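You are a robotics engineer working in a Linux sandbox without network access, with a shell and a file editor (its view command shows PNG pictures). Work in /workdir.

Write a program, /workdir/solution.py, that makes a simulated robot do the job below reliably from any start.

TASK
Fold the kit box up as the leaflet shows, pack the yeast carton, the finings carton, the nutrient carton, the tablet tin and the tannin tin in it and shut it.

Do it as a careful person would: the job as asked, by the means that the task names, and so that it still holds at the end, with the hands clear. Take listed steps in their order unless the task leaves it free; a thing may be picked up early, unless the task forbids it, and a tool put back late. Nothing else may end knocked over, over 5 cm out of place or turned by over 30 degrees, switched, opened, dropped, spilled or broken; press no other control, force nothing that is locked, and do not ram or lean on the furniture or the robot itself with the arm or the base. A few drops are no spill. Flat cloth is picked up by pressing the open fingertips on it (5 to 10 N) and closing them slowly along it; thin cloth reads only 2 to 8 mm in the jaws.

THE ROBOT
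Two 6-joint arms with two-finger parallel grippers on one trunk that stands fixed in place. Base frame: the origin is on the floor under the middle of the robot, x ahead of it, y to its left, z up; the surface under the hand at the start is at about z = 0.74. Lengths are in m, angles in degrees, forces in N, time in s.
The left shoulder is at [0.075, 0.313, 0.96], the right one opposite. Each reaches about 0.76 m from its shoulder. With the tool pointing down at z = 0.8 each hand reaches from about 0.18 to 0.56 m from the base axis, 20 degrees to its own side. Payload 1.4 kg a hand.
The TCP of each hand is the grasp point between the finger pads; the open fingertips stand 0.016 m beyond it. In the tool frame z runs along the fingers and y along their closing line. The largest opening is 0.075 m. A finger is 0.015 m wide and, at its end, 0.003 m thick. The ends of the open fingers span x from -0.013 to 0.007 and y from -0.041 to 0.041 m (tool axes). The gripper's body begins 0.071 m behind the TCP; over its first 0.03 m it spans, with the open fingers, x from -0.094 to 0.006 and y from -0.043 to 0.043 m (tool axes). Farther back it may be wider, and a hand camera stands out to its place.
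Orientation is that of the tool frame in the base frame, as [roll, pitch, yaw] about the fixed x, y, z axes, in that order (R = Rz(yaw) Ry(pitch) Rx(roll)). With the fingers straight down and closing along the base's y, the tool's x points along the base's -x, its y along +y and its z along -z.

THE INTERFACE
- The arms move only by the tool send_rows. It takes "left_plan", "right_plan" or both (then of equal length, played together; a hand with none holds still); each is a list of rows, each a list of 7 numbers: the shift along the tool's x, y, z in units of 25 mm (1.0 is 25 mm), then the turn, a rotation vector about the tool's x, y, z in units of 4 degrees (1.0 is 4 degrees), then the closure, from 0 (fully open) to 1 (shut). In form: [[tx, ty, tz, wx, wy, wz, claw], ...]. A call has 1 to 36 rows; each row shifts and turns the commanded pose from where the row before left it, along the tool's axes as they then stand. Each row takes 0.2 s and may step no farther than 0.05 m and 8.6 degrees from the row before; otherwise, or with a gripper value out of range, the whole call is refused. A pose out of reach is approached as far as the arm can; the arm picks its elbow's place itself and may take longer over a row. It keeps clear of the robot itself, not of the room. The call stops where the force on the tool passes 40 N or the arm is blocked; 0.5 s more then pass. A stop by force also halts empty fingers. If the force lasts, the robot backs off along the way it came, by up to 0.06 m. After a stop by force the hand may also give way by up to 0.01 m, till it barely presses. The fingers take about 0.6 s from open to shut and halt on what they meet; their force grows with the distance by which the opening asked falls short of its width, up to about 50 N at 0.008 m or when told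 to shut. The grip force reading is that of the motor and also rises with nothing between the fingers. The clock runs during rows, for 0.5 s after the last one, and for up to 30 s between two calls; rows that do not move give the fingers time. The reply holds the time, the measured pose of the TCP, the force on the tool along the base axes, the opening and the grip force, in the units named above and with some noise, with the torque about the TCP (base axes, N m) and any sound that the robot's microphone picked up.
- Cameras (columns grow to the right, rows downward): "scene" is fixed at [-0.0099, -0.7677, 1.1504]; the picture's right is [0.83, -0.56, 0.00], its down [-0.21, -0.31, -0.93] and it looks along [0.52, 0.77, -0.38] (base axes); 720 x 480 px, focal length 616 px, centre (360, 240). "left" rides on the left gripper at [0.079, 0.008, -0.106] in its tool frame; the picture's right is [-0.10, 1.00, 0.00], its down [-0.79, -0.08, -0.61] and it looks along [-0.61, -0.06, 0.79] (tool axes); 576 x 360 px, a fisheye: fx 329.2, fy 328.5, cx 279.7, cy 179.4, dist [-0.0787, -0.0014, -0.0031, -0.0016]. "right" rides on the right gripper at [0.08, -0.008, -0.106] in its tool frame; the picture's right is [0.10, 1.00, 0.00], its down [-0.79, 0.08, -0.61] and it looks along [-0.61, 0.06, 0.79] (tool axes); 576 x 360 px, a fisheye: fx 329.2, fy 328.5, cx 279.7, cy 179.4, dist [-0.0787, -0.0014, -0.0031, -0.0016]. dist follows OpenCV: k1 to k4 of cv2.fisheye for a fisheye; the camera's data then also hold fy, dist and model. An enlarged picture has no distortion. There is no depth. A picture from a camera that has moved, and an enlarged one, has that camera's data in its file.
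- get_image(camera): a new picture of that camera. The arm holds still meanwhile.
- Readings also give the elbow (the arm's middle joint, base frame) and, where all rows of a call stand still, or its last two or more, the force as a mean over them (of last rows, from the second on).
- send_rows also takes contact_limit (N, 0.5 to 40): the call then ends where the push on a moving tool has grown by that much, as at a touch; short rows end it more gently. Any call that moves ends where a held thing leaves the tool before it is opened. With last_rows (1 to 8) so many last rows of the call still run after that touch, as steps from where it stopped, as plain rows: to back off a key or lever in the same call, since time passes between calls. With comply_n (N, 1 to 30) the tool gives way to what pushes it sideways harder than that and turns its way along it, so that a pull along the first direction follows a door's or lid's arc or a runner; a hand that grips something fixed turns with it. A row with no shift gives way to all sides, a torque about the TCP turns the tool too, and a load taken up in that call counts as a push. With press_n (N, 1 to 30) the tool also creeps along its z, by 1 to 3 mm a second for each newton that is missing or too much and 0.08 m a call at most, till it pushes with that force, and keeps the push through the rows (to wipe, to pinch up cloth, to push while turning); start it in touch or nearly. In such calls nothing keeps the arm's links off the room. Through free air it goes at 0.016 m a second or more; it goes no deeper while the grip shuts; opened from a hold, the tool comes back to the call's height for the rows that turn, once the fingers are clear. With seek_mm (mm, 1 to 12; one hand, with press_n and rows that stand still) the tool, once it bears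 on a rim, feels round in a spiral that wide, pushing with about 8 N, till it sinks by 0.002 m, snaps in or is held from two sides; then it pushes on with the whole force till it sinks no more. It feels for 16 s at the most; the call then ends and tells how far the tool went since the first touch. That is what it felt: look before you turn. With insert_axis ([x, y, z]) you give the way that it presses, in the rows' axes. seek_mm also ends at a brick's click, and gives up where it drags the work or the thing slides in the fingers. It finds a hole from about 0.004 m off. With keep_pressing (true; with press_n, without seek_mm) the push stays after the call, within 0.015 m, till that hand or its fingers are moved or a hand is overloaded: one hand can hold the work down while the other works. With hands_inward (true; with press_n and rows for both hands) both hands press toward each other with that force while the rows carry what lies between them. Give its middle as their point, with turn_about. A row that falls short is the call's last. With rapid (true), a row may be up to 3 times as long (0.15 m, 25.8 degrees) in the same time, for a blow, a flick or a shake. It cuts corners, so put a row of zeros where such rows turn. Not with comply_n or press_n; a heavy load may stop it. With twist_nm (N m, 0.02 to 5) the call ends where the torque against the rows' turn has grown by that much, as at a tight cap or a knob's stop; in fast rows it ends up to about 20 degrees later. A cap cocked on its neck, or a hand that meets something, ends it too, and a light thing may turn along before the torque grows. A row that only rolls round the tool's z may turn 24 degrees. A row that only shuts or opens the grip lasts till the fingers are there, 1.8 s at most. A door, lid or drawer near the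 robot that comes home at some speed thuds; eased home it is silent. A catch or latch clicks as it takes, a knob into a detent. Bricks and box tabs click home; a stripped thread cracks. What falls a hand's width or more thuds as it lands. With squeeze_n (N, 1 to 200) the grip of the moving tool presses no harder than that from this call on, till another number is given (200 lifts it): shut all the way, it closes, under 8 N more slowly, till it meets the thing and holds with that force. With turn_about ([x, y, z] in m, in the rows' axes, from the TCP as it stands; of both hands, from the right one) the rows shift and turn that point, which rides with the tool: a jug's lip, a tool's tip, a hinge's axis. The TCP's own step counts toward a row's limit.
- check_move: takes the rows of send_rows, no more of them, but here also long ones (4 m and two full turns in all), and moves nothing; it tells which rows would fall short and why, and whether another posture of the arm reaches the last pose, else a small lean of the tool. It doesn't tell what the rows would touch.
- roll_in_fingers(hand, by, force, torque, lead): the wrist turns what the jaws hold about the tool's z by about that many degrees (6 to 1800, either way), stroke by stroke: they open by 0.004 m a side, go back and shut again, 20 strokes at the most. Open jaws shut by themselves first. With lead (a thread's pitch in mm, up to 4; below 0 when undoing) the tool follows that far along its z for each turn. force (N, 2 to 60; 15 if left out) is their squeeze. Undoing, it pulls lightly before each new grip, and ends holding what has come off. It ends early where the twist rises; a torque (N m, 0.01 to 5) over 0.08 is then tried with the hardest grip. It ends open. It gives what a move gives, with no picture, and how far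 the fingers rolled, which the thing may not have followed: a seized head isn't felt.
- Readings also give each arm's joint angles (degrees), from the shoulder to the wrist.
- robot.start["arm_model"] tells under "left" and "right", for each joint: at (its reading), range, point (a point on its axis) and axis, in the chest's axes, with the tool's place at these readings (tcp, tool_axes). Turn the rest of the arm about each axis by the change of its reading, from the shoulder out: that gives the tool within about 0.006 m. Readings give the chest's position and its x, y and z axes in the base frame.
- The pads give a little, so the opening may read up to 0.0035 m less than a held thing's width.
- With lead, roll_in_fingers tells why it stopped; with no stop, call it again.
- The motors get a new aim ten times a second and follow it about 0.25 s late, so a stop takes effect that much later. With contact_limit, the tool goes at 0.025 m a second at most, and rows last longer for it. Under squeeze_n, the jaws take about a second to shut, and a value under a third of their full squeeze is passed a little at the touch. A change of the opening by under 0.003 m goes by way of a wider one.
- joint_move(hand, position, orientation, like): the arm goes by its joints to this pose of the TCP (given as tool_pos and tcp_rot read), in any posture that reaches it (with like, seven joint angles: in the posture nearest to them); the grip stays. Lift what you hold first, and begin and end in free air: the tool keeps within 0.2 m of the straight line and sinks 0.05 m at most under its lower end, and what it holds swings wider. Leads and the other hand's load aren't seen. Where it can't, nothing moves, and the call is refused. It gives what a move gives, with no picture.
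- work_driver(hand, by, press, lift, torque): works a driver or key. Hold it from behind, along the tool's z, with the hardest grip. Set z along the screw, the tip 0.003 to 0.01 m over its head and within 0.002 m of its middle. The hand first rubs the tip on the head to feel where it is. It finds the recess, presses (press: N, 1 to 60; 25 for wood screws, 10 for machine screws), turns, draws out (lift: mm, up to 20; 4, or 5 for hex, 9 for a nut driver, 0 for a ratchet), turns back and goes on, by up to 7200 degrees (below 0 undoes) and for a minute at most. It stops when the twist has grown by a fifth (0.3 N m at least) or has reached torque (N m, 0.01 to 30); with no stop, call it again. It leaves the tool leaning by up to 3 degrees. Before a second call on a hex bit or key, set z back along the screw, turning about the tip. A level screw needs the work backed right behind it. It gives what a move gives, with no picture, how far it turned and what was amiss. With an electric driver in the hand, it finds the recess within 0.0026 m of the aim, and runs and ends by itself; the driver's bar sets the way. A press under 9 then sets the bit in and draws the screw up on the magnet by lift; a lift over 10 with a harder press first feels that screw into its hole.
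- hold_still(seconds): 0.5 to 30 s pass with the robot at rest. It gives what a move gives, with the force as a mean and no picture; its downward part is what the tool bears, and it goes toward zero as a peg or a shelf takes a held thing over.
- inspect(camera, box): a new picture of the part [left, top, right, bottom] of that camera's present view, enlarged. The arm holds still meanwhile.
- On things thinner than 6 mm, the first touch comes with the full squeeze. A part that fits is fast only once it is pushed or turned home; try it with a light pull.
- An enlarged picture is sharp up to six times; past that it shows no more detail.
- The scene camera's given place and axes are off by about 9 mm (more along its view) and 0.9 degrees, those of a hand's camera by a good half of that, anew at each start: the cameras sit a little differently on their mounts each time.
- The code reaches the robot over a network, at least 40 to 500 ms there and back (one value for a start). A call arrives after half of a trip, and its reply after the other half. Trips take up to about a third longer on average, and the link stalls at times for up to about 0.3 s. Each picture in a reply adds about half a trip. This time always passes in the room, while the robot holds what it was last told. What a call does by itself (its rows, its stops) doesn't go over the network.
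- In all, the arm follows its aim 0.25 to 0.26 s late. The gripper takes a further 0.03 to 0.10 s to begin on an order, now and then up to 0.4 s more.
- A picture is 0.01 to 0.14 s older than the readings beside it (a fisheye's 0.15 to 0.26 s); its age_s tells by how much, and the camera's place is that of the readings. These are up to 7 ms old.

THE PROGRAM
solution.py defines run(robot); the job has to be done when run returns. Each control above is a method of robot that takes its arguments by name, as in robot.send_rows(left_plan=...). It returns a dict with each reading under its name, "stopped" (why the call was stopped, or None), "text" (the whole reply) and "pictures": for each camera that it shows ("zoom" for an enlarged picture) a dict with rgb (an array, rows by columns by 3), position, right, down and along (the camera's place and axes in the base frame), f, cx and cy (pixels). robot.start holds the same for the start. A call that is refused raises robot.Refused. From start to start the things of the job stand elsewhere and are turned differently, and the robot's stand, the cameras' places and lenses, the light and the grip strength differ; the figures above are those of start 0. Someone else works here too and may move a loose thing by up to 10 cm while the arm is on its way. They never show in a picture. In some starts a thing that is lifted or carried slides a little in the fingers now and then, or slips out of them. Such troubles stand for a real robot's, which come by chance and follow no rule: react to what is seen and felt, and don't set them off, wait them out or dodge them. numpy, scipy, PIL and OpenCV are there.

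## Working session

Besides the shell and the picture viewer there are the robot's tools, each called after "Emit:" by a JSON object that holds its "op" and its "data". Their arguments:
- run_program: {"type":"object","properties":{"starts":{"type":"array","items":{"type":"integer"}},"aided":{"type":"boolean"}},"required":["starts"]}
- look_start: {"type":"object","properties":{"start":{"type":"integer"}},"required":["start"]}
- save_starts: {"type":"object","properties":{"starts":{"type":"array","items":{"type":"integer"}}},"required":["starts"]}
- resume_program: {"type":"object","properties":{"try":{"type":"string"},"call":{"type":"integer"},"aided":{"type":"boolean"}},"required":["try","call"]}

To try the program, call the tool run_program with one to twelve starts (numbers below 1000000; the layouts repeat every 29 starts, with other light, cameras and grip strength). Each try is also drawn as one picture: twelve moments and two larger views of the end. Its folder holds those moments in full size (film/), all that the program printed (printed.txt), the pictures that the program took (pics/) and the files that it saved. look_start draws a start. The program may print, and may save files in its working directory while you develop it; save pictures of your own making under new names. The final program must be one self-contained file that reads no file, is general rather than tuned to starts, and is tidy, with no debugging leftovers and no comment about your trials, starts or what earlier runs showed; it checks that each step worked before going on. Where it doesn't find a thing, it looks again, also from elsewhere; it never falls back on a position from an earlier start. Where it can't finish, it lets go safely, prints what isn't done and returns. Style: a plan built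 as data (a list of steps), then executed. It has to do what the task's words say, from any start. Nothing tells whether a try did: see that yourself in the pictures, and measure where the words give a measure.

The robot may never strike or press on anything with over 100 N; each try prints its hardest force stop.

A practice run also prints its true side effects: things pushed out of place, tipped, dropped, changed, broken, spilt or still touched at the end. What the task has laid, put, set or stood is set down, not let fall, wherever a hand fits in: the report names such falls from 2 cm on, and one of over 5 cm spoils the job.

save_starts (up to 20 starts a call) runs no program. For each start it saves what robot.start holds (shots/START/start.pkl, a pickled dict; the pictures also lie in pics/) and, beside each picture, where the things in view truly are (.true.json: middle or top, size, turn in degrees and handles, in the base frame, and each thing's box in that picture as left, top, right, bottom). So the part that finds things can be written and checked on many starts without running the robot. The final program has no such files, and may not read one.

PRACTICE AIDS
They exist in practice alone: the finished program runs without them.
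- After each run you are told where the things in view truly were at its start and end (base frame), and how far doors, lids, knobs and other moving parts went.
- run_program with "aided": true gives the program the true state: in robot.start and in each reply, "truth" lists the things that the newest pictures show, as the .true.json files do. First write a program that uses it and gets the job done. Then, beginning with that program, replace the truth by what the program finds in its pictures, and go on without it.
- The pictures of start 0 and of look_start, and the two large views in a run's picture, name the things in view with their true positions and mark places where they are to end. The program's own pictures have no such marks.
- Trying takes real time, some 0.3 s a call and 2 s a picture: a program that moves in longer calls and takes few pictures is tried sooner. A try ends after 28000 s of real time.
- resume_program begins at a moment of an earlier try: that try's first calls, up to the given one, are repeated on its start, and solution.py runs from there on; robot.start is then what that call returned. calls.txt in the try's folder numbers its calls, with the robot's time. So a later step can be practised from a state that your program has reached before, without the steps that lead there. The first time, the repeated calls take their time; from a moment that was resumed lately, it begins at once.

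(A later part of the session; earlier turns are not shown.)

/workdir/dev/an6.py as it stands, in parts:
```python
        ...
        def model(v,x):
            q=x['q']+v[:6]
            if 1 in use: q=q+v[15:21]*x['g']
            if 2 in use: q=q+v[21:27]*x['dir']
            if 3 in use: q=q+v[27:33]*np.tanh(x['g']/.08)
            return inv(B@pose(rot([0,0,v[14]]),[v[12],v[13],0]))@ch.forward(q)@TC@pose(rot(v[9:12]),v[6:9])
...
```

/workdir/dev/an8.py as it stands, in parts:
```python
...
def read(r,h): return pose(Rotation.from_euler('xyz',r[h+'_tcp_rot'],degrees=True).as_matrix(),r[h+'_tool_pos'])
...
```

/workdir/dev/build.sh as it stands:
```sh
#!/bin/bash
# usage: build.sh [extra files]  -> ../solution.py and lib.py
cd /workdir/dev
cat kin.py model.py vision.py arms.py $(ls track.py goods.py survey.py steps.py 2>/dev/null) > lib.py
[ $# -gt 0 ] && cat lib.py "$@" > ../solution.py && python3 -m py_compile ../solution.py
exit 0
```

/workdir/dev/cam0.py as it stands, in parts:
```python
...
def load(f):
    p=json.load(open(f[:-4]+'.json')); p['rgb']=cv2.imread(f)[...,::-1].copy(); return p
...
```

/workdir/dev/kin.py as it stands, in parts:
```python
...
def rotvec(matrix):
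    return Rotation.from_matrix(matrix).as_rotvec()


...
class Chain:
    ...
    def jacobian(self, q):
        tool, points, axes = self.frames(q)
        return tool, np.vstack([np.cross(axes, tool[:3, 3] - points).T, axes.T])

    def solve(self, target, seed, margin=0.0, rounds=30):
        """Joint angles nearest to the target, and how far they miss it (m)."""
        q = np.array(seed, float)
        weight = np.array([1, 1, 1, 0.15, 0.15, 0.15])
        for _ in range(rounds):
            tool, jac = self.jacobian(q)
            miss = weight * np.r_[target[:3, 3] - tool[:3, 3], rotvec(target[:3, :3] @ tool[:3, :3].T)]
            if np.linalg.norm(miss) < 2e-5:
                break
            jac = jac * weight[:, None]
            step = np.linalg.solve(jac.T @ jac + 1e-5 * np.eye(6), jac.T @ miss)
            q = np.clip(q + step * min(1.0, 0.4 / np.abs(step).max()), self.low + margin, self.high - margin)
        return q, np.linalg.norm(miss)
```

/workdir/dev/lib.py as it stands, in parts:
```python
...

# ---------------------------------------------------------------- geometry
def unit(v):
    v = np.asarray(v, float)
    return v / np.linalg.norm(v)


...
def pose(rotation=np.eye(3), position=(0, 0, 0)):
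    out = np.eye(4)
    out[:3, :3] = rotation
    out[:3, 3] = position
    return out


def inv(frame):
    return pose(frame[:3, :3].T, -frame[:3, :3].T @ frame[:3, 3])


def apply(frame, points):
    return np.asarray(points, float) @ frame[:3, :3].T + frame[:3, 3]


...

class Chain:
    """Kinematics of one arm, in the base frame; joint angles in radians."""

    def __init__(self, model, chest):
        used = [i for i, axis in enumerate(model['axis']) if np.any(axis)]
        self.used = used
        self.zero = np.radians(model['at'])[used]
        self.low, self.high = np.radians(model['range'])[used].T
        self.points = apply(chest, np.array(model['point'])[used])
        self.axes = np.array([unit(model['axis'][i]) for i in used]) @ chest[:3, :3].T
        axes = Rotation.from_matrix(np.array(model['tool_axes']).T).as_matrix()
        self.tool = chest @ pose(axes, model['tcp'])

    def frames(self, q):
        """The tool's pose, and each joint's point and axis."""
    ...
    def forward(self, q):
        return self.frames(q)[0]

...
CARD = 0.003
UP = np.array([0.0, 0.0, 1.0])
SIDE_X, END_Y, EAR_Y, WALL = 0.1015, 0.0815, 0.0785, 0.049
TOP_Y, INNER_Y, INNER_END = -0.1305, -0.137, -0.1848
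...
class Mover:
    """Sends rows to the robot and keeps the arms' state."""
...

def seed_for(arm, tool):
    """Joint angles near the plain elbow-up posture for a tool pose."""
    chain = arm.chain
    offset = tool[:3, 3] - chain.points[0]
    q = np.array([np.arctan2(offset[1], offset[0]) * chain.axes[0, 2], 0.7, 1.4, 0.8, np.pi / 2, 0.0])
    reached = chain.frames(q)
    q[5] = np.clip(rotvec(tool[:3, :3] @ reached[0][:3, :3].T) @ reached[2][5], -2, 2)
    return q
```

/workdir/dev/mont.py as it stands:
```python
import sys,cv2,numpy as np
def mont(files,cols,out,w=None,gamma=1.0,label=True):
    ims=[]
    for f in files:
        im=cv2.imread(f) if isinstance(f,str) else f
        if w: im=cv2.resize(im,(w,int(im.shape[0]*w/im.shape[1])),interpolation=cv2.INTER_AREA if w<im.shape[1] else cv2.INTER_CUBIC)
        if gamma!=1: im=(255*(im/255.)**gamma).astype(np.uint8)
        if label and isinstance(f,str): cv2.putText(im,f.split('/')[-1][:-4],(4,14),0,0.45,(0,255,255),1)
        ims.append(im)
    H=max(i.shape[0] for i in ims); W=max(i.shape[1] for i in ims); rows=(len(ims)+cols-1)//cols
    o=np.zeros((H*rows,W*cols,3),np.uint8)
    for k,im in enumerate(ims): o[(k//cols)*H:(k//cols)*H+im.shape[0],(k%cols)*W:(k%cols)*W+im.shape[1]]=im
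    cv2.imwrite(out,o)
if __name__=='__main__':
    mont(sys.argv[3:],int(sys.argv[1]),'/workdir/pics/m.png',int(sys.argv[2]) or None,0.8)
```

Emit:
{"op": "resume_program", "data": {"try": "027_start12", "call": 60, "aided": true}}

```text
start 12: the program ran to its end; ended at 288 s after 100 calls; force stops 2, the hardest at 40 N; side effects: none; picture: runs/032_start12/film.png
truly, at the start (base frame, m): kit box middle [0.392, -0.08, 0.741], turned 173.0 degrees; yeast carton middle [0.502, 0.306, 0.754], turned -12.0 degrees; kit box inside top [0.392, -0.082, 0.743], turned 173.0 degrees; finings carton middle [0.528, 0.227, 0.755], turned -12.0 degrees; nutrient carton middle [0.472, 0.165, 0.755], turned -12.0 degrees; tablet tin middle [0.594, 0.287, 0.755], turned -12.0 degrees; tannin tin middle [0.564, 0.146, 0.755], turned -12.0 degrees; kit box right side middle [0.267, -0.064, 0.741], turned to 0.0 degrees (shut 90.0, open 0.0); kit box right front ear middle [0.281, 0.042, 0.741], turned to -0.0 degrees (shut 90.0, open 0.0); kit box right back ear middle [0.254, -0.169, 0.741], turned to 0.0 degrees (shut 90.0, open 0.0); kit box front wall middle [0.406, 0.025, 0.741], turned to -0.0 degrees (shut 90.0, open 0.0); kit box wall top middle [0.409, 0.053, 0.741], turned to -0.0 degrees (shut 90.0, open 0.0); kit box inner wall middle [0.413, 0.08, 0.741], turned to -0.0 degrees (shut 90.0, open 0.0); kit box back wall middle [0.379, -0.186, 0.741], turned to -0.0 degrees (shut 90.0, open 0.0); kit box right lid wing middle [0.251, -0.274, 0.741], turned to 0.0 degrees (shut 90.0, open 0.0); kit box left side middle [0.518, -0.096, 0.741], turned to 0.0 degrees (shut 90.0, open 0.0)
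truly, at the end (base frame, m): kit box middle [0.385, -0.078, 0.741], turned 174.0 degrees; yeast carton middle [0.502, 0.306, 0.754], turned -12.0 degrees; kit box inside top [0.385, -0.08, 0.743], turned 174.0 degrees; finings carton middle [0.528, 0.227, 0.755], turned -12.0 degrees; nutrient carton middle [0.472, 0.165, 0.755], turned -12.0 degrees; tablet tin middle [0.594, 0.287, 0.755], turned -12.0 degrees; tannin tin middle [0.564, 0.146, 0.755], turned -12.0 degrees; kit box left side middle [0.511, -0.092, 0.742], turned to 0.1 degrees (shut 90.0, open 0.0); kit box left back ear middle [0.499, -0.197, 0.742], turned to 0.5 degrees (shut 90.0, open 0.0); kit box left front ear middle [0.522, 0.015, 0.742], turned to 0.3 degrees (shut 90.0, open 0.0); kit box back wall middle [0.374, -0.184, 0.742], turned to 0.0 degrees (shut 90.0, open 0.0); kit box front wall middle [0.397, 0.028, 0.742], turned to 0.2 degrees (shut 90.0, open 0.0); kit box wall top middle [0.4, 0.055, 0.742], turned to -0.0 degrees (shut 90.0, open 0.0); kit box inner wall middle [0.403, 0.082, 0.742], turned to -0.0 degrees (shut 90.0, open 0.0); kit box left lid wing middle [0.478, -0.3, 0.742], turned to 0.0 degrees (shut 90.0, open 0.0); kit box leaflet middle [0.73, -0.168, 0.873], turned -100.0 degrees
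truly, parts that move: kit box right side turns from 90 (shut) to 0 (open) degrees: 0 at the start, 0 to 0 on the way, 0 at the end; kit box right front ear turns from 90 (shut) to 0 (open) degrees: -0 at the start, -0 to -0 on the way, -0 at the end; kit box right back ear turns from 90 (shut) to 0 (open) degrees: 0 at the start, 0 to 0 on the way, 0 at the end; kit box front wall turns from 90 (shut) to 0 (open) degrees: -0 at the start, -0 to 0.5 on the way, 0.2 at the end; kit box wall top turns from 90 (shut) to 0 (open) degrees: -0 at the start, -0 to -0 on the way, -0 at the end; kit box inner wall turns from 90 (shut) to 0 (open) degrees: -0 at the start, -0 to -0 on the way, -0 at the end; kit box back wall turns from 90 (shut) to 0 (open) degrees: -0 at the start, -0 to 0.1 on the way, 0 at the end; kit box right lid wing turns from 90 (shut) to 0 (open) degrees: 0 at the start, 0 to 0 on the way, 0 at the end
side- 0.01 21 0.45 20 0 down:a0.1 o64.6 g0 p15/-6 t-3.3 F18 | sq:a0.0 o58.5 g16 p13/-6 t-3.7 F20 | 0:a0.8 o58.4 g16 p13/-6 t-3.2 F19 | 4:a5.2 o57.9 g16 p14/-6 t0.3 F18 | 8:a10.5 o56.0 g14 p12/-6 t4.6 F17
  STOP 80 row 8 (right hand): the arm was blocked (hand on something outside)
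side- 0.01 21 0.2 20 0 down:a0.1 o64.1 g0 p13/-7 t-3.9 F26 | sq:a0.2 o54.0 g16 p10/-6 t-4.1 F20 | 0:a1.0 o53.6 g17 p9/-6 t-3.4 F19 | 4:a5.6 o53.1 g16 p9/-6 t0.7 F19 | 8:a10.1 o53.2 g17 p10/-6 t4.6 F19
side- 0.004 21 0.3 20 32 down:a0.1 o58.1 g0 p8/-7 t-3.5 F21 | sq:a0.5 o53.3 g17 p10/-8 t-4.0 F20 | 0:a1.7 o45.0 g29 p1/-7 t-3.0 F21 | 4:a5.9 o45.0 g29 p1/-6 t1.2 F20 | 8:a10.0 o45.0 g29 p2/-7 t5.2 F19
  STOP 111 row 6 (right hand): the force on the tool passed its limit at 40 N 
side- 0.01 21 0.3 20 32 down:a-0.1 o63.9 g0 p21/-2 t-4.6 F17 | sq:a-0.2 o42.4 g0 p-2/-3 t-4.3 F20 | 0:a-0.1 o36.7 g0 p-6/-5 t-3.8 F17
side- 0.004 15 0.3 20 0 down:a0.0 o58.9 g0 p11/-4 t-3.5 F12 | sq:a0.2 o47.7 g17 p3/-4 t-4.1 F15 | 0:a0.5 o47.4 g16 p2/-5 t-3.7 F12 | 4:a4.4 o45.3 g23 p1/-5 t0.2 F12 | 8:a8.0 o45.3 g23 p1/-4 t3.8 F12 | 12:a12.0 o45.3 g23 p2/-4 t7.7 F11
  STOP 142 row 3 (right hand): the force on the tool passed its limit at 40 N 
side- 0.004 21 0.3 32 0 down:a0.1 o59.0 g0 p9/-7 t-3.4 F21 | sq:a0.9 o42.7 g5 p-2/-6 t-3.3 F21 | 0:a1.6 o42.7 g5 p-2/-6 t-2.8 F20 | 4:a5.6 o42.5 g5 p-1/-6 t1.5 F20 | 8:a0.0 o41.3 g0 p-1/-7 t5.2 F19
side- 0.018 24 0.3 16 0 down:a0.0 o72.1 g0 p22/-6 t-3.6 F22 | sq:a0.2 o59.5 g13 p17/-7 t-4.1 F24 | 0:a0.6 o59.3 g12 p15/-6 t-3.3 F20 | 4:a5.5 o59.5 g12 p16/-6 t0.5 F20 | 8:a10.7 o59.1 g11 p16/-6 t4.6 F20
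```

```bash
cd /workdir; sed -n '15,22p;46,54p;78,86p' runs/032_start12/trace.txt | cut -c1-150; ls runs/032_start12/pics | grep -v json | head -30 | tr '\n' ' '
```

```text
75 probe R(-120,-1,-0) m(1,-1,-5) z(-5,-0) F(-4,-1,17) o56.0 g14 side-=10
76 st inspect
77 probe R(-136,-5,41) m(-11,-6,21) z(1,-1) F(3,2,1) o64.1 g0 side-=0
# side- 0.01 21 0.45 20 0 down:a0.1 o64.6 g0 p15/-6 t-3.3 F18 | sq:a0.0 o58.5 g16 p13/-6 t-3.7 F20 | 0:a0.8 o58.4 g16 p13/-6 t-3.2 F19 | 4:a5.2 o57.9 
78 travel R(-137,-6,51) m(11,11,-23) z(1,-2) F(-2,-2,-1) o64.1 g0
79 travel R(-138,-5,54) m(11,10,-20) z(1,-1) F(-0,0,-1) o64.1 g0
80 travel R(-122,4,-11) m(-105,-73,172) z(4,4) F(5,3,-0) o64.1 g0 STOP row 8 (right hand): the arm was blocked
81 probe R(-126,0,0) m(2,0,-8) z(4,1) F(-4,-2,-0) o64.1 g0
104 squeeze R(-122,1,-7) m(4,1,-7) z(4,-1) F(-6,-1,20) o53.3 g17
105 probe R(-126,0,-5) m(-3,0,-5) z(3,-1) F(-5,-0,21) o45.0 g29 box=392,-81,741,173,0 side-=2
106 probe R(-126,1,-3) m(-2,1,-5) z(-1,-1) F(-4,-1,20) o45.0 g29 side-=6
107 probe R(-125,1,-1) m(-1,1,-5) z(-5,-1) F(-4,-1,19) o45.0 g29 side-=10
108 probe R(-126,3,12) m(0,2,-8) z(4,0) F(-2,-1,-2) o58.4 g0 side-=0
# side- 0.004 21 0.3 20 32 down:a0.1 o58.1 g0 p8/-7 t-3.5 F21 | sq:a0.5 o53.3 g17 p10/-8 t-4.0 F20 | 0:a1.7 o45.0 g29 p1/-7 t-3.0 F21 | 4:a5.9 o45.0 g
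109 travel R(-140,-7,66) m(9,8,-8) z(-0,-3) F(-1,-2,-1) o58.4 g0
110 travel R(-138,-6,59) m(11,10,-15) z(0,-2) F(-2,-1,0) o64.3 g0
111 travel R(-125,3,5) m(-109,-75,187) z(4,1) F(3,2,0) o64.3 g0 STOP row 6 (right hand): the force on the to
# side- 0.004 15 0.3 20 0 down:a0.0 o58.9 g0 p11/-4 t-3.5 F12 | sq:a0.2 o47.7 g17 p3/-4 t-4.1 F15 | 0:a0.5 o47.4 g16 p2/-5 t-3.7 F12 | 4:a4.4 o45.3 g2
134 travel R(-130,8,83) m(-5,-1,7) z(2,-1) F(-4,-2,1) o59.2 g0
135 travel R(-145,-7,63) m(-1,3,-11) z(-0,-2) F(-1,-0,-0) o59.2 g0
136 travel R(-124,2,8) m(6,2,-8) z(4,1) F(-0,-0,2) o59.2 g0
137 probe R(-126,1,2) m(4,1,-6) z(4,0) F(0,0,1) o59.2 g0
138 trim R(-140,-11,32) m(-14,-8,26) z(0,-2) F(0,0,-0) o59.2 g0
139 trim R(-131,-2,10) m(-1,-2,2) z(3,0) F(1,1,0) o59.2 g0
140 probe R(-126,-1,-3) m(3,-1,-4) z(3,0) F(2,3,12) o59.0 g0
141 probe R(-125,-1,-6) m(1,-1,-5) z(3,0) F(-5,-2,21) o59.0 g0
089_zoom.png 091_zoom.png 093_zoom.png 096_zoom.png 098_zoom.png 110_zoom.png 112_zoom.png 114_zoom.png 117_zoom.png 119_zoom.png 
```

```bash
cd /workdir; python3 dev/mont.py 3 400 runs/032_start12/pics/{089,091,098,110,112,119}_zoom.png
```

```text
(no output)
```

View /workdir/pics/m.png

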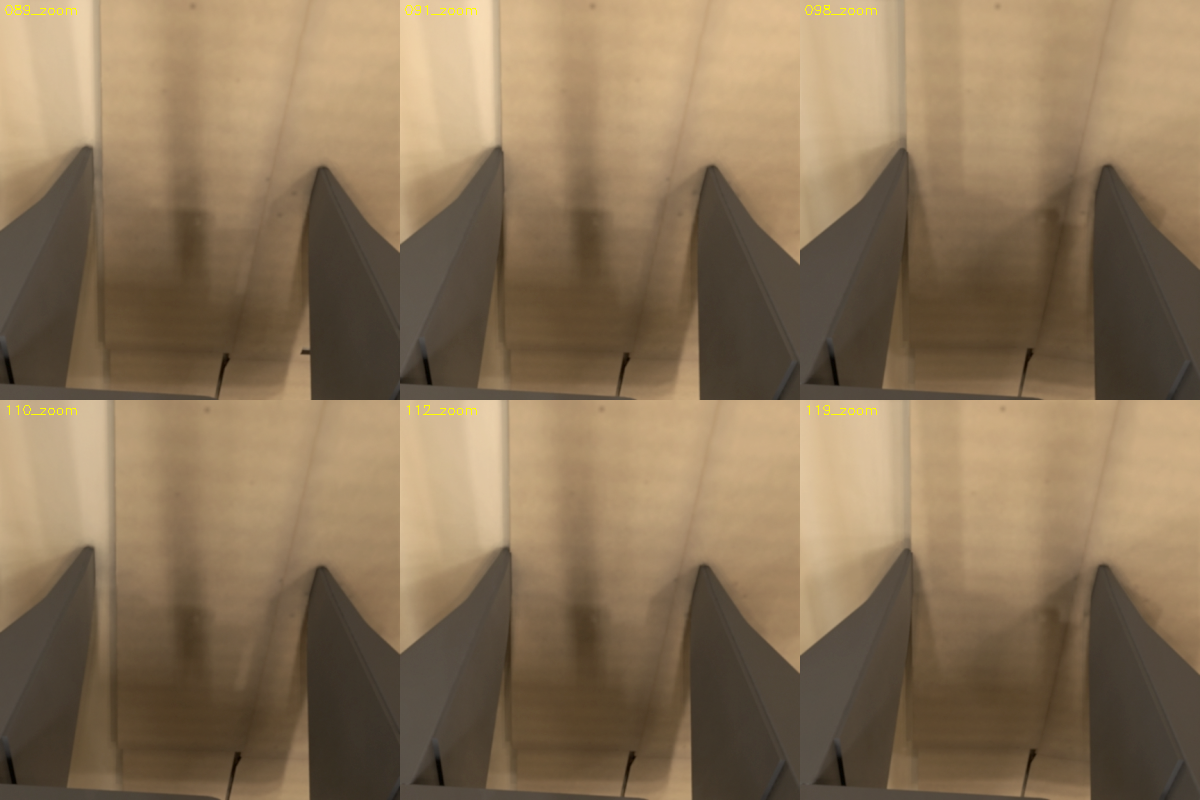

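```bash
cd /workdir/dev
python3 - <<'E'
s=open('kin.py').read()
a=s.index("    def solve(self, target, seed"); 
s=s[:a]+'''    def solve(self, target, seed, margin=0.0, rounds=30):
        """Joint angles nearest to the target, and how far they miss it (m)."""
        low, high = self.low + margin, self.high - margin
        q = np.clip(seed, low, high)
        weight = np.array([1, 1, 1, 0.15, 0.15, 0.15])
        best = (q, np.inf)
        for _ in range(rounds):
            tool, jac = self.jacobian(q)
            miss = weight * np.r_[target[:3, 3] - tool[:3, 3], rotvec(target[:3, :3] @ tool[:3, :3].T)]
            size = np.linalg.norm(miss)
            if size < best[1]:
                best = (q, size)
            if size < 2e-5:
                break
            jac = jac * weight[:, None]
            for _ in range(2):
                step = np.linalg.solve(jac.T @ jac + (1e-5 + 0.02 * size) * np.eye(6), jac.T @ miss)
                jac = jac * ~((q <= low) & (step < 0) | (q >= high) & (step > 0))
            if np.abs(step).max() < 1e-5:
                break
            q = np.clip(q + step * min(1.0, 0.4 / np.abs(step).max()), low, high)
        return best
'''
open('kin.py','w').write(s)
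E
./build.sh; cat t1.py; python3 t1.py
```

```text
import pickle,json,sys
exec(open('lib.py').read())
np.set_printoptions(precision=2,suppress=True,linewidth=200)
class R: pass
for s in range(20):
    st=pickle.load(open(f'../shots/{s}/start.pkl','rb')); r=R(); r.start=st
    T={}
    for c in ('scene','left','right'):
        for t in json.load(open(f'../shots/{s}/pics/000_{c}.true.json'))['things']: T[t['name']]=t
    b=T['kit box']; box=Box(*b['centre'][:2],np.radians(b['yaw']),.74); mv=Mover(r); L=mv.arms['left']
    end=apply(box.frame(),[0,-.16,0]) if abs(b['yaw'])>90 else apply(box.frame(),[0,.22,0])
    f=T.get('finings carton',{})
    print(s,b['centre'][:2],b['yaw'],'hold dist',round(np.linalg.norm(end[:2]-L.chain.points[0,:2]),3),'floor dist L',round(np.linalg.norm(box.place[:2]-L.chain.points[0,:2]),3),'R',round(np.linalg.norm(box.place[:2]-mv.arms['right'].chain.points[0,:2]),3),'tray',f.get('centre',[0,0])[:2],f.get('yaw'),'bases',L.chain.points[0],mv.arms['right'].chain.points[0], np.array(st['chest position']))
print([k for k in T])
0 [0.34, -0.196] 10.0 hold dist 0.369 floor dist L 0.57 R 0.299 tray [0.528, 0.218] 77.0 bases [0.06 0.3  0.92] [ 0.06 -0.3   0.92] [-0.   -0.    0.96]
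1 [0.412, -0.04] 179.0 hold dist 0.398 floor dist L 0.489 R 0.437 tray [0.443, 0.303] 170.0 bases [0.06 0.3  0.92] [ 0.06 -0.3   0.92] [0.   0.   0.96]
2 [0.294, -0.079] -167.0 hold dist 0.298 floor dist L 0.446 R 0.322 tray [0.369, 0.262] 63.0 bases [0.06 0.3  0.92] [ 0.06 -0.3   0.92] [0.   0.   0.96]
3 [0.391, -0.335] 8.0 hold dist 0.514 floor dist L 0.716 R 0.333 tray [0.475, 0.173] -174.0 bases [0.06 0.3  0.92] [ 0.06 -0.3   0.92] [ 0.   -0.    0.96]
4 [0.454, -0.101] -179.0 hold dist 0.46 floor dist L 0.562 R 0.441 tray [0.44, 0.318] -19.0 bases [0.06 0.3  0.92] [ 0.06 -0.3   0.92] [-0.    0.    0.96]
5 [0.402, -0.283] 177.0 hold dist 0.55 floor dist L 0.676 R 0.342 tray [0.369, 0.073] -105.0 bases [0.06 0.3  0.92] [ 0.06 -0.3   0.92] [-0.    0.    0.96]
6 [0.301, -0.288] 172.0 hold dist 0.504 floor dist L 0.635 R 0.241 tray [0.462, 0.189] 161.0 bases [0.06 0.3  0.92] [ 0.06 -0.3   0.92] [-0.   -0.    0.96]
7 [0.476, -0.212] -174.0 hold dist 0.533 floor dist L 0.66 R 0.425 tray [0.566, 0.172] 130.0 bases [0.06 0.3  0.92] [ 0.06 -0.3   0.92] [-0.    0.    0.96]
8 [0.346, -0.168] 177.0 hold dist 0.426 floor dist L 0.549 R 0.315 tray [0.488, 0.255] 48.0 bases [0.06 0.3  0.92] [ 0.06 -0.3   0.92] [-0.   -0.    0.96]
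9 [0.331, -0.194] 154.0 hold dist 0.489 floor dist L 0.563 R 0.291 tray [0.514, 0.154] 45.0 bases [0.06 0.3  0.92] [ 0.06 -0.3   0.92] [ 0.   -0.    0.96]
10 [0.277, -0.329] 4.0 hold dist 0.457 floor dist L 0.666 R 0.219 tray [0.406, 0.144] 167.0 bases [0.06 0.3  0.92] [ 0.06 -0.3   0.92] [0.   0.   0.96]
11 [0.427, -0.236] -160.0 hold dist 0.496 floor dist L 0.65 R 0.373 tray [0.508, 0.112] 128.0 bases [0.06 0.3  0.92] [ 0.06 -0.3   0.92] [-0.    0.    0.96]
12 [0.392, -0.08] 173.0 hold dist 0.416 floor dist L 0.505 R 0.398 tray [0.528, 0.227] -12.0 bases [0.06 0.3  0.92] [ 0.06 -0.3   0.92] [-0.    0.    0.96]
13 [0.36, -0.288] -163.0 hold dist 0.504 floor dist L 0.66 R 0.3 tray [0.381, 0.176] -120.0 bases [0.06 0.3  0.92] [ 0.06 -0.3   0.92] [-0.    0.    0.96]
14 [0.307, -0.121] -165.0 hold dist 0.336 floor dist L 0.488 R 0.305 tray [0.273, 0.221] 148.0 bases [0.06 0.3  0.92] [ 0.06 -0.3   0.92] [ 0.   -0.    0.96]
15 [0.434, -0.269] 175.0 hold dist 0.564 floor dist L 0.681 R 0.375 tray [0.575, 0.167] 153.0 bases [0.06 0.3  0.92] [ 0.06 -0.3   0.92] [-0.   -0.    0.96]
16 [0.414, -0.171] 165.0 hold dist 0.507 floor dist L 0.589 R 0.377 tray [0.426, 0.198] 137.0 bases [0.06 0.3  0.92] [ 0.06 -0.3   0.92] [0.   0.   0.96]
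17 [0.462, -0.195] -180.0 hold dist 0.523 floor dist L 0.638 R 0.415 tray [0.611, 0.292] 20.0 bases [0.06 0.3  0.92] [ 0.06 -0.3   0.92] [ 0.   -0.    0.96]
18 [0.334, -0.183] 171.0 hold dist 0.442 floor dist L 0.555 R 0.298 tray [0.335, 0.198] -39.0 bases [0.06 0.3  0.92] [ 0.06 -0.3   0.92] [ 0.   -0.    0.96]
19 [0.408, -0.305] -162.0 hold dist 0.542 floor dist L 0.698 R 0.348 tray [0.536, 0.091] -7.0 bases [0.06 0.3  0.92] [ 0.06 -0.3   0.92] [ 0.   -0.    0.96]
['kit box', 'yeast carton', 'kit box inside', 'finings carton', 'nutrient carton', 'tablet tin', 'tannin tin', 'kit box front wall', 'kit box wall top', 'kit box inner wall', 'kit box left front ear', 'kit box right front ear', 'kit box left side', 'kit box right side', 'kit box back wall', 'kit box left back ear']
```

```bash
cd /workdir/dev; cat > t4.py <<'E'
import pickle
exec(open('lib.py').read())
np.set_printoptions(precision=4,suppress=True,linewidth=200)
class R: pass
for s in (12,3):
  st=pickle.load(open(f'../shots/{s}/start.pkl','rb')); r=R(); r.start=st
  mv=Mover(r)
  for a in mv.arms.values():
    c=a.chain; T,P,A=c.frames(np.array([0,0,np.pi/2,0,np.pi/2,0.]))
    print(a.side,np.degrees(c.low).round(),np.degrees(c.high).round()); print(np.c_[P,A]) if (s==12 or a.side=='right') else 0; print(T[:3])
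E
python3 t4.py
```

```text
left [-148.  -88.    2.  -88.    2. -118.] [173. 118. 175.  88. 178. 118.]
[[ 0.0598  0.3001  0.919   0.      0.     -1.    ]
 [ 0.0797  0.3001  0.9599 -0.0003  1.      0.    ]
 [ 0.0798  0.3001  1.2239 -0.0003  1.     -0.    ]
 [ 0.3248  0.3002  1.284  -0.0003  1.      0.    ]
 [ 0.3987  0.3003  1.3235 -0.0001  0.      1.    ]
 [ 0.4341  0.3002  1.284  -1.     -0.0004 -0.    ]]
[[ 0.0001 -0.0004  1.      0.5651]
 [ 0.0001  1.      0.0004  0.3003]
 [-1.      0.0001  0.0001  1.2399]]
right [-148.  -88.    2.  -88.    2. -118.] [173. 118. 175.  88. 178. 118.]
[[ 0.06   -0.2999  0.919   0.      0.      1.    ]
 [ 0.08   -0.2999  0.9599 -0.0004  1.      0.    ]
 [ 0.08   -0.2998  1.2239 -0.0004  1.      0.    ]
 [ 0.325  -0.2998  1.2839 -0.0004  1.      0.    ]
 [ 0.3991 -0.2997  1.3234 -0.0001 -0.     -1.    ]
 [ 0.4343 -0.2998  1.2839  1.      0.0004 -0.0001]]
[[-0.     -0.0003  1.      0.5653]
 [-0.      1.      0.0003 -0.2997]
 [-1.     -0.     -0.      1.2399]]
left [-148.  -88.    2.  -88.    2. -118.] [173. 118. 175.  88. 178. 118.]
[[-0.     -0.0001  1.      0.5653]
 [ 0.0001  1.      0.0001  0.2999]
 [-1.      0.0001 -0.      1.24  ]]
right [-148.  -88.    2.  -88.    2. -118.] [173. 118. 175.  88. 178. 118.]
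[[ 0.06   -0.3001  0.9191  0.      0.      1.    ]
 [ 0.08   -0.3     0.96    0.      1.      0.    ]
 [ 0.08   -0.3001  1.224   0.      1.     -0.    ]
 [ 0.325  -0.3001  1.284   0.      1.     -0.    ]
 [ 0.399  -0.3001  1.3234 -0.     -0.     -1.    ]
 [ 0.4344 -0.3001  1.284   1.     -0.     -0.0001]]
[[-0.0001  0.      1.      0.5654]
 [-0.0002  1.     -0.     -0.3001]
 [-1.     -0.0002 -0.0001  1.24  ]]
```

```bash
cd /workdir/dev; python3 - <<'E'
s=open('kin.py').read()
s=s.replace("""        self.tool = chest @ pose(axes, model['tcp'])
""","""        self.tool = chest @ pose(axes, model['tcp'])
        self.square = self.frames(SQUARE)
""")
s=s.replace("""class Chain:
""","""SQUARE = np.radians([0, 0, 90, 0, 90, 0])       # upper arm upright, forearm and hand straight ahead


class Chain:
""")
s=s.replace("""    def solve(self, target, seed""","""    def inverse(self, tools):
        \"\"\"Elbow-up postures for many tool poses: joint angles, reach to spare (m), and the joints' places.\"\"\"
        tool, points, axes = self.square
        wrist = tools[:, :3, :3] @ apply(inv(tool), [*points[4, :2], points[5, 2]]) + tools[:, :3, 3]
        yaw = np.arctan2(*(wrist - points[0])[:, 1::-1].T)
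        radial = np.stack([np.cos(yaw), np.sin(yaw), 0 * yaw], 1)
        turned = np.stack([radial, np.cross(UP, radial), UP + 0 * radial], 1) @ tools[:, :3, :3] @ tool[:3, :3].T
        pitch = np.arctan2(-turned[:, 2, 0], turned[:, 0, 0])
        link = wrist - (points[4, 0] - points[3, 0]) * (np.cos(pitch)[:, None] * radial - np.sin(pitch)[:, None] * UP)
        shoulder = points[0] + (points[1, 0] - points[0, 0]) * radial + (points[1, 2] - points[0, 2]) * UP
        upper, fore = np.linalg.norm(points[2] - points[1]), np.linalg.norm(points[3] - points[2])
        far = np.linalg.norm(link - shoulder, axis=1)
        bend = np.arccos(np.clip((far ** 2 - upper ** 2 - fore ** 2) / (2 * upper * fore), -1, 1))
        lean = (np.arctan2(((link - shoulder) * radial).sum(1), (link - shoulder)[:, 2])
                - np.arctan2(fore * np.sin(bend), upper + fore * np.cos(bend)))
        bend += np.arctan2(*(points[3] - points[2])[::-2])
        q = np.stack([yaw * axes[0, 2], lean, bend, pitch - lean - bend + np.pi / 2,
                      np.pi / 2 + np.arcsin(np.clip(turned[:, 1, 0], -1, 1)) * axes[4, 2],
                      np.arctan2(-turned[:, 1, 2], turned[:, 1, 1]) * axes[5, 0]], 1)
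        elbow = shoulder + upper * (np.sin(lean)[:, None] * radial + np.cos(lean)[:, None] * UP)
        return q, upper + fore - far, np.stack([shoulder, elbow, link, wrist], 1)

    def solve(self, target, seed""")
s=s.replace("# ---------------------------------------------------------------- geometry\n","# ---------------------------------------------------------------- geometry\nUP = np.array([0.0, 0.0, 1.0])\n\n\n")
open('kin.py','w').write(s)
m=open('model.py').read().replace("UP = np.array([0.0, 0.0, 1.0])\n",""); open('model.py','w').write(m)
s=open('survey.py').read()
a=s.index("def seed_for"); s=s[:a]+'''def seed_for(arm, tool):
    return arm.chain.inverse(tool[None])[0][0]
'''
open('survey.py','w').write(s)
E
./build.sh; cat > t4.py <<'E'
import pickle
exec(open('lib.py').read())
np.set_printoptions(precision=3,suppress=True,linewidth=200)
class R: pass
st=pickle.load(open(f'../shots/12/start.pkl','rb')); r=R(); r.start=st
mv=Mover(r); rs=np.random.default_rng(0)
for a in mv.arms.values():
    c=a.chain; Q=np.c_[rs.uniform(-1,1,50),rs.uniform(.2,1.2,50),rs.uniform(.6,1.8,50),rs.uniform(-.3,.8,50),rs.uniform(.7,2.4,50),rs.uniform(-2,2,50)]
    q,sp,P=c.inverse(np.array([c.forward(x) for x in Q])); print(np.degrees(np.abs(q-Q)).max(0),np.abs(P[:,1:3]-np.array([c.frames(x)[1][2:4] for x in Q])).max())
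E
python3 t4.py
```

```text
[0.021 0.042 0.085 0.064 0.021 0.027] 0.0001402791464983344
[0.022 0.032 0.06  0.054 0.022 0.019] 8.548657860796283e-05
```

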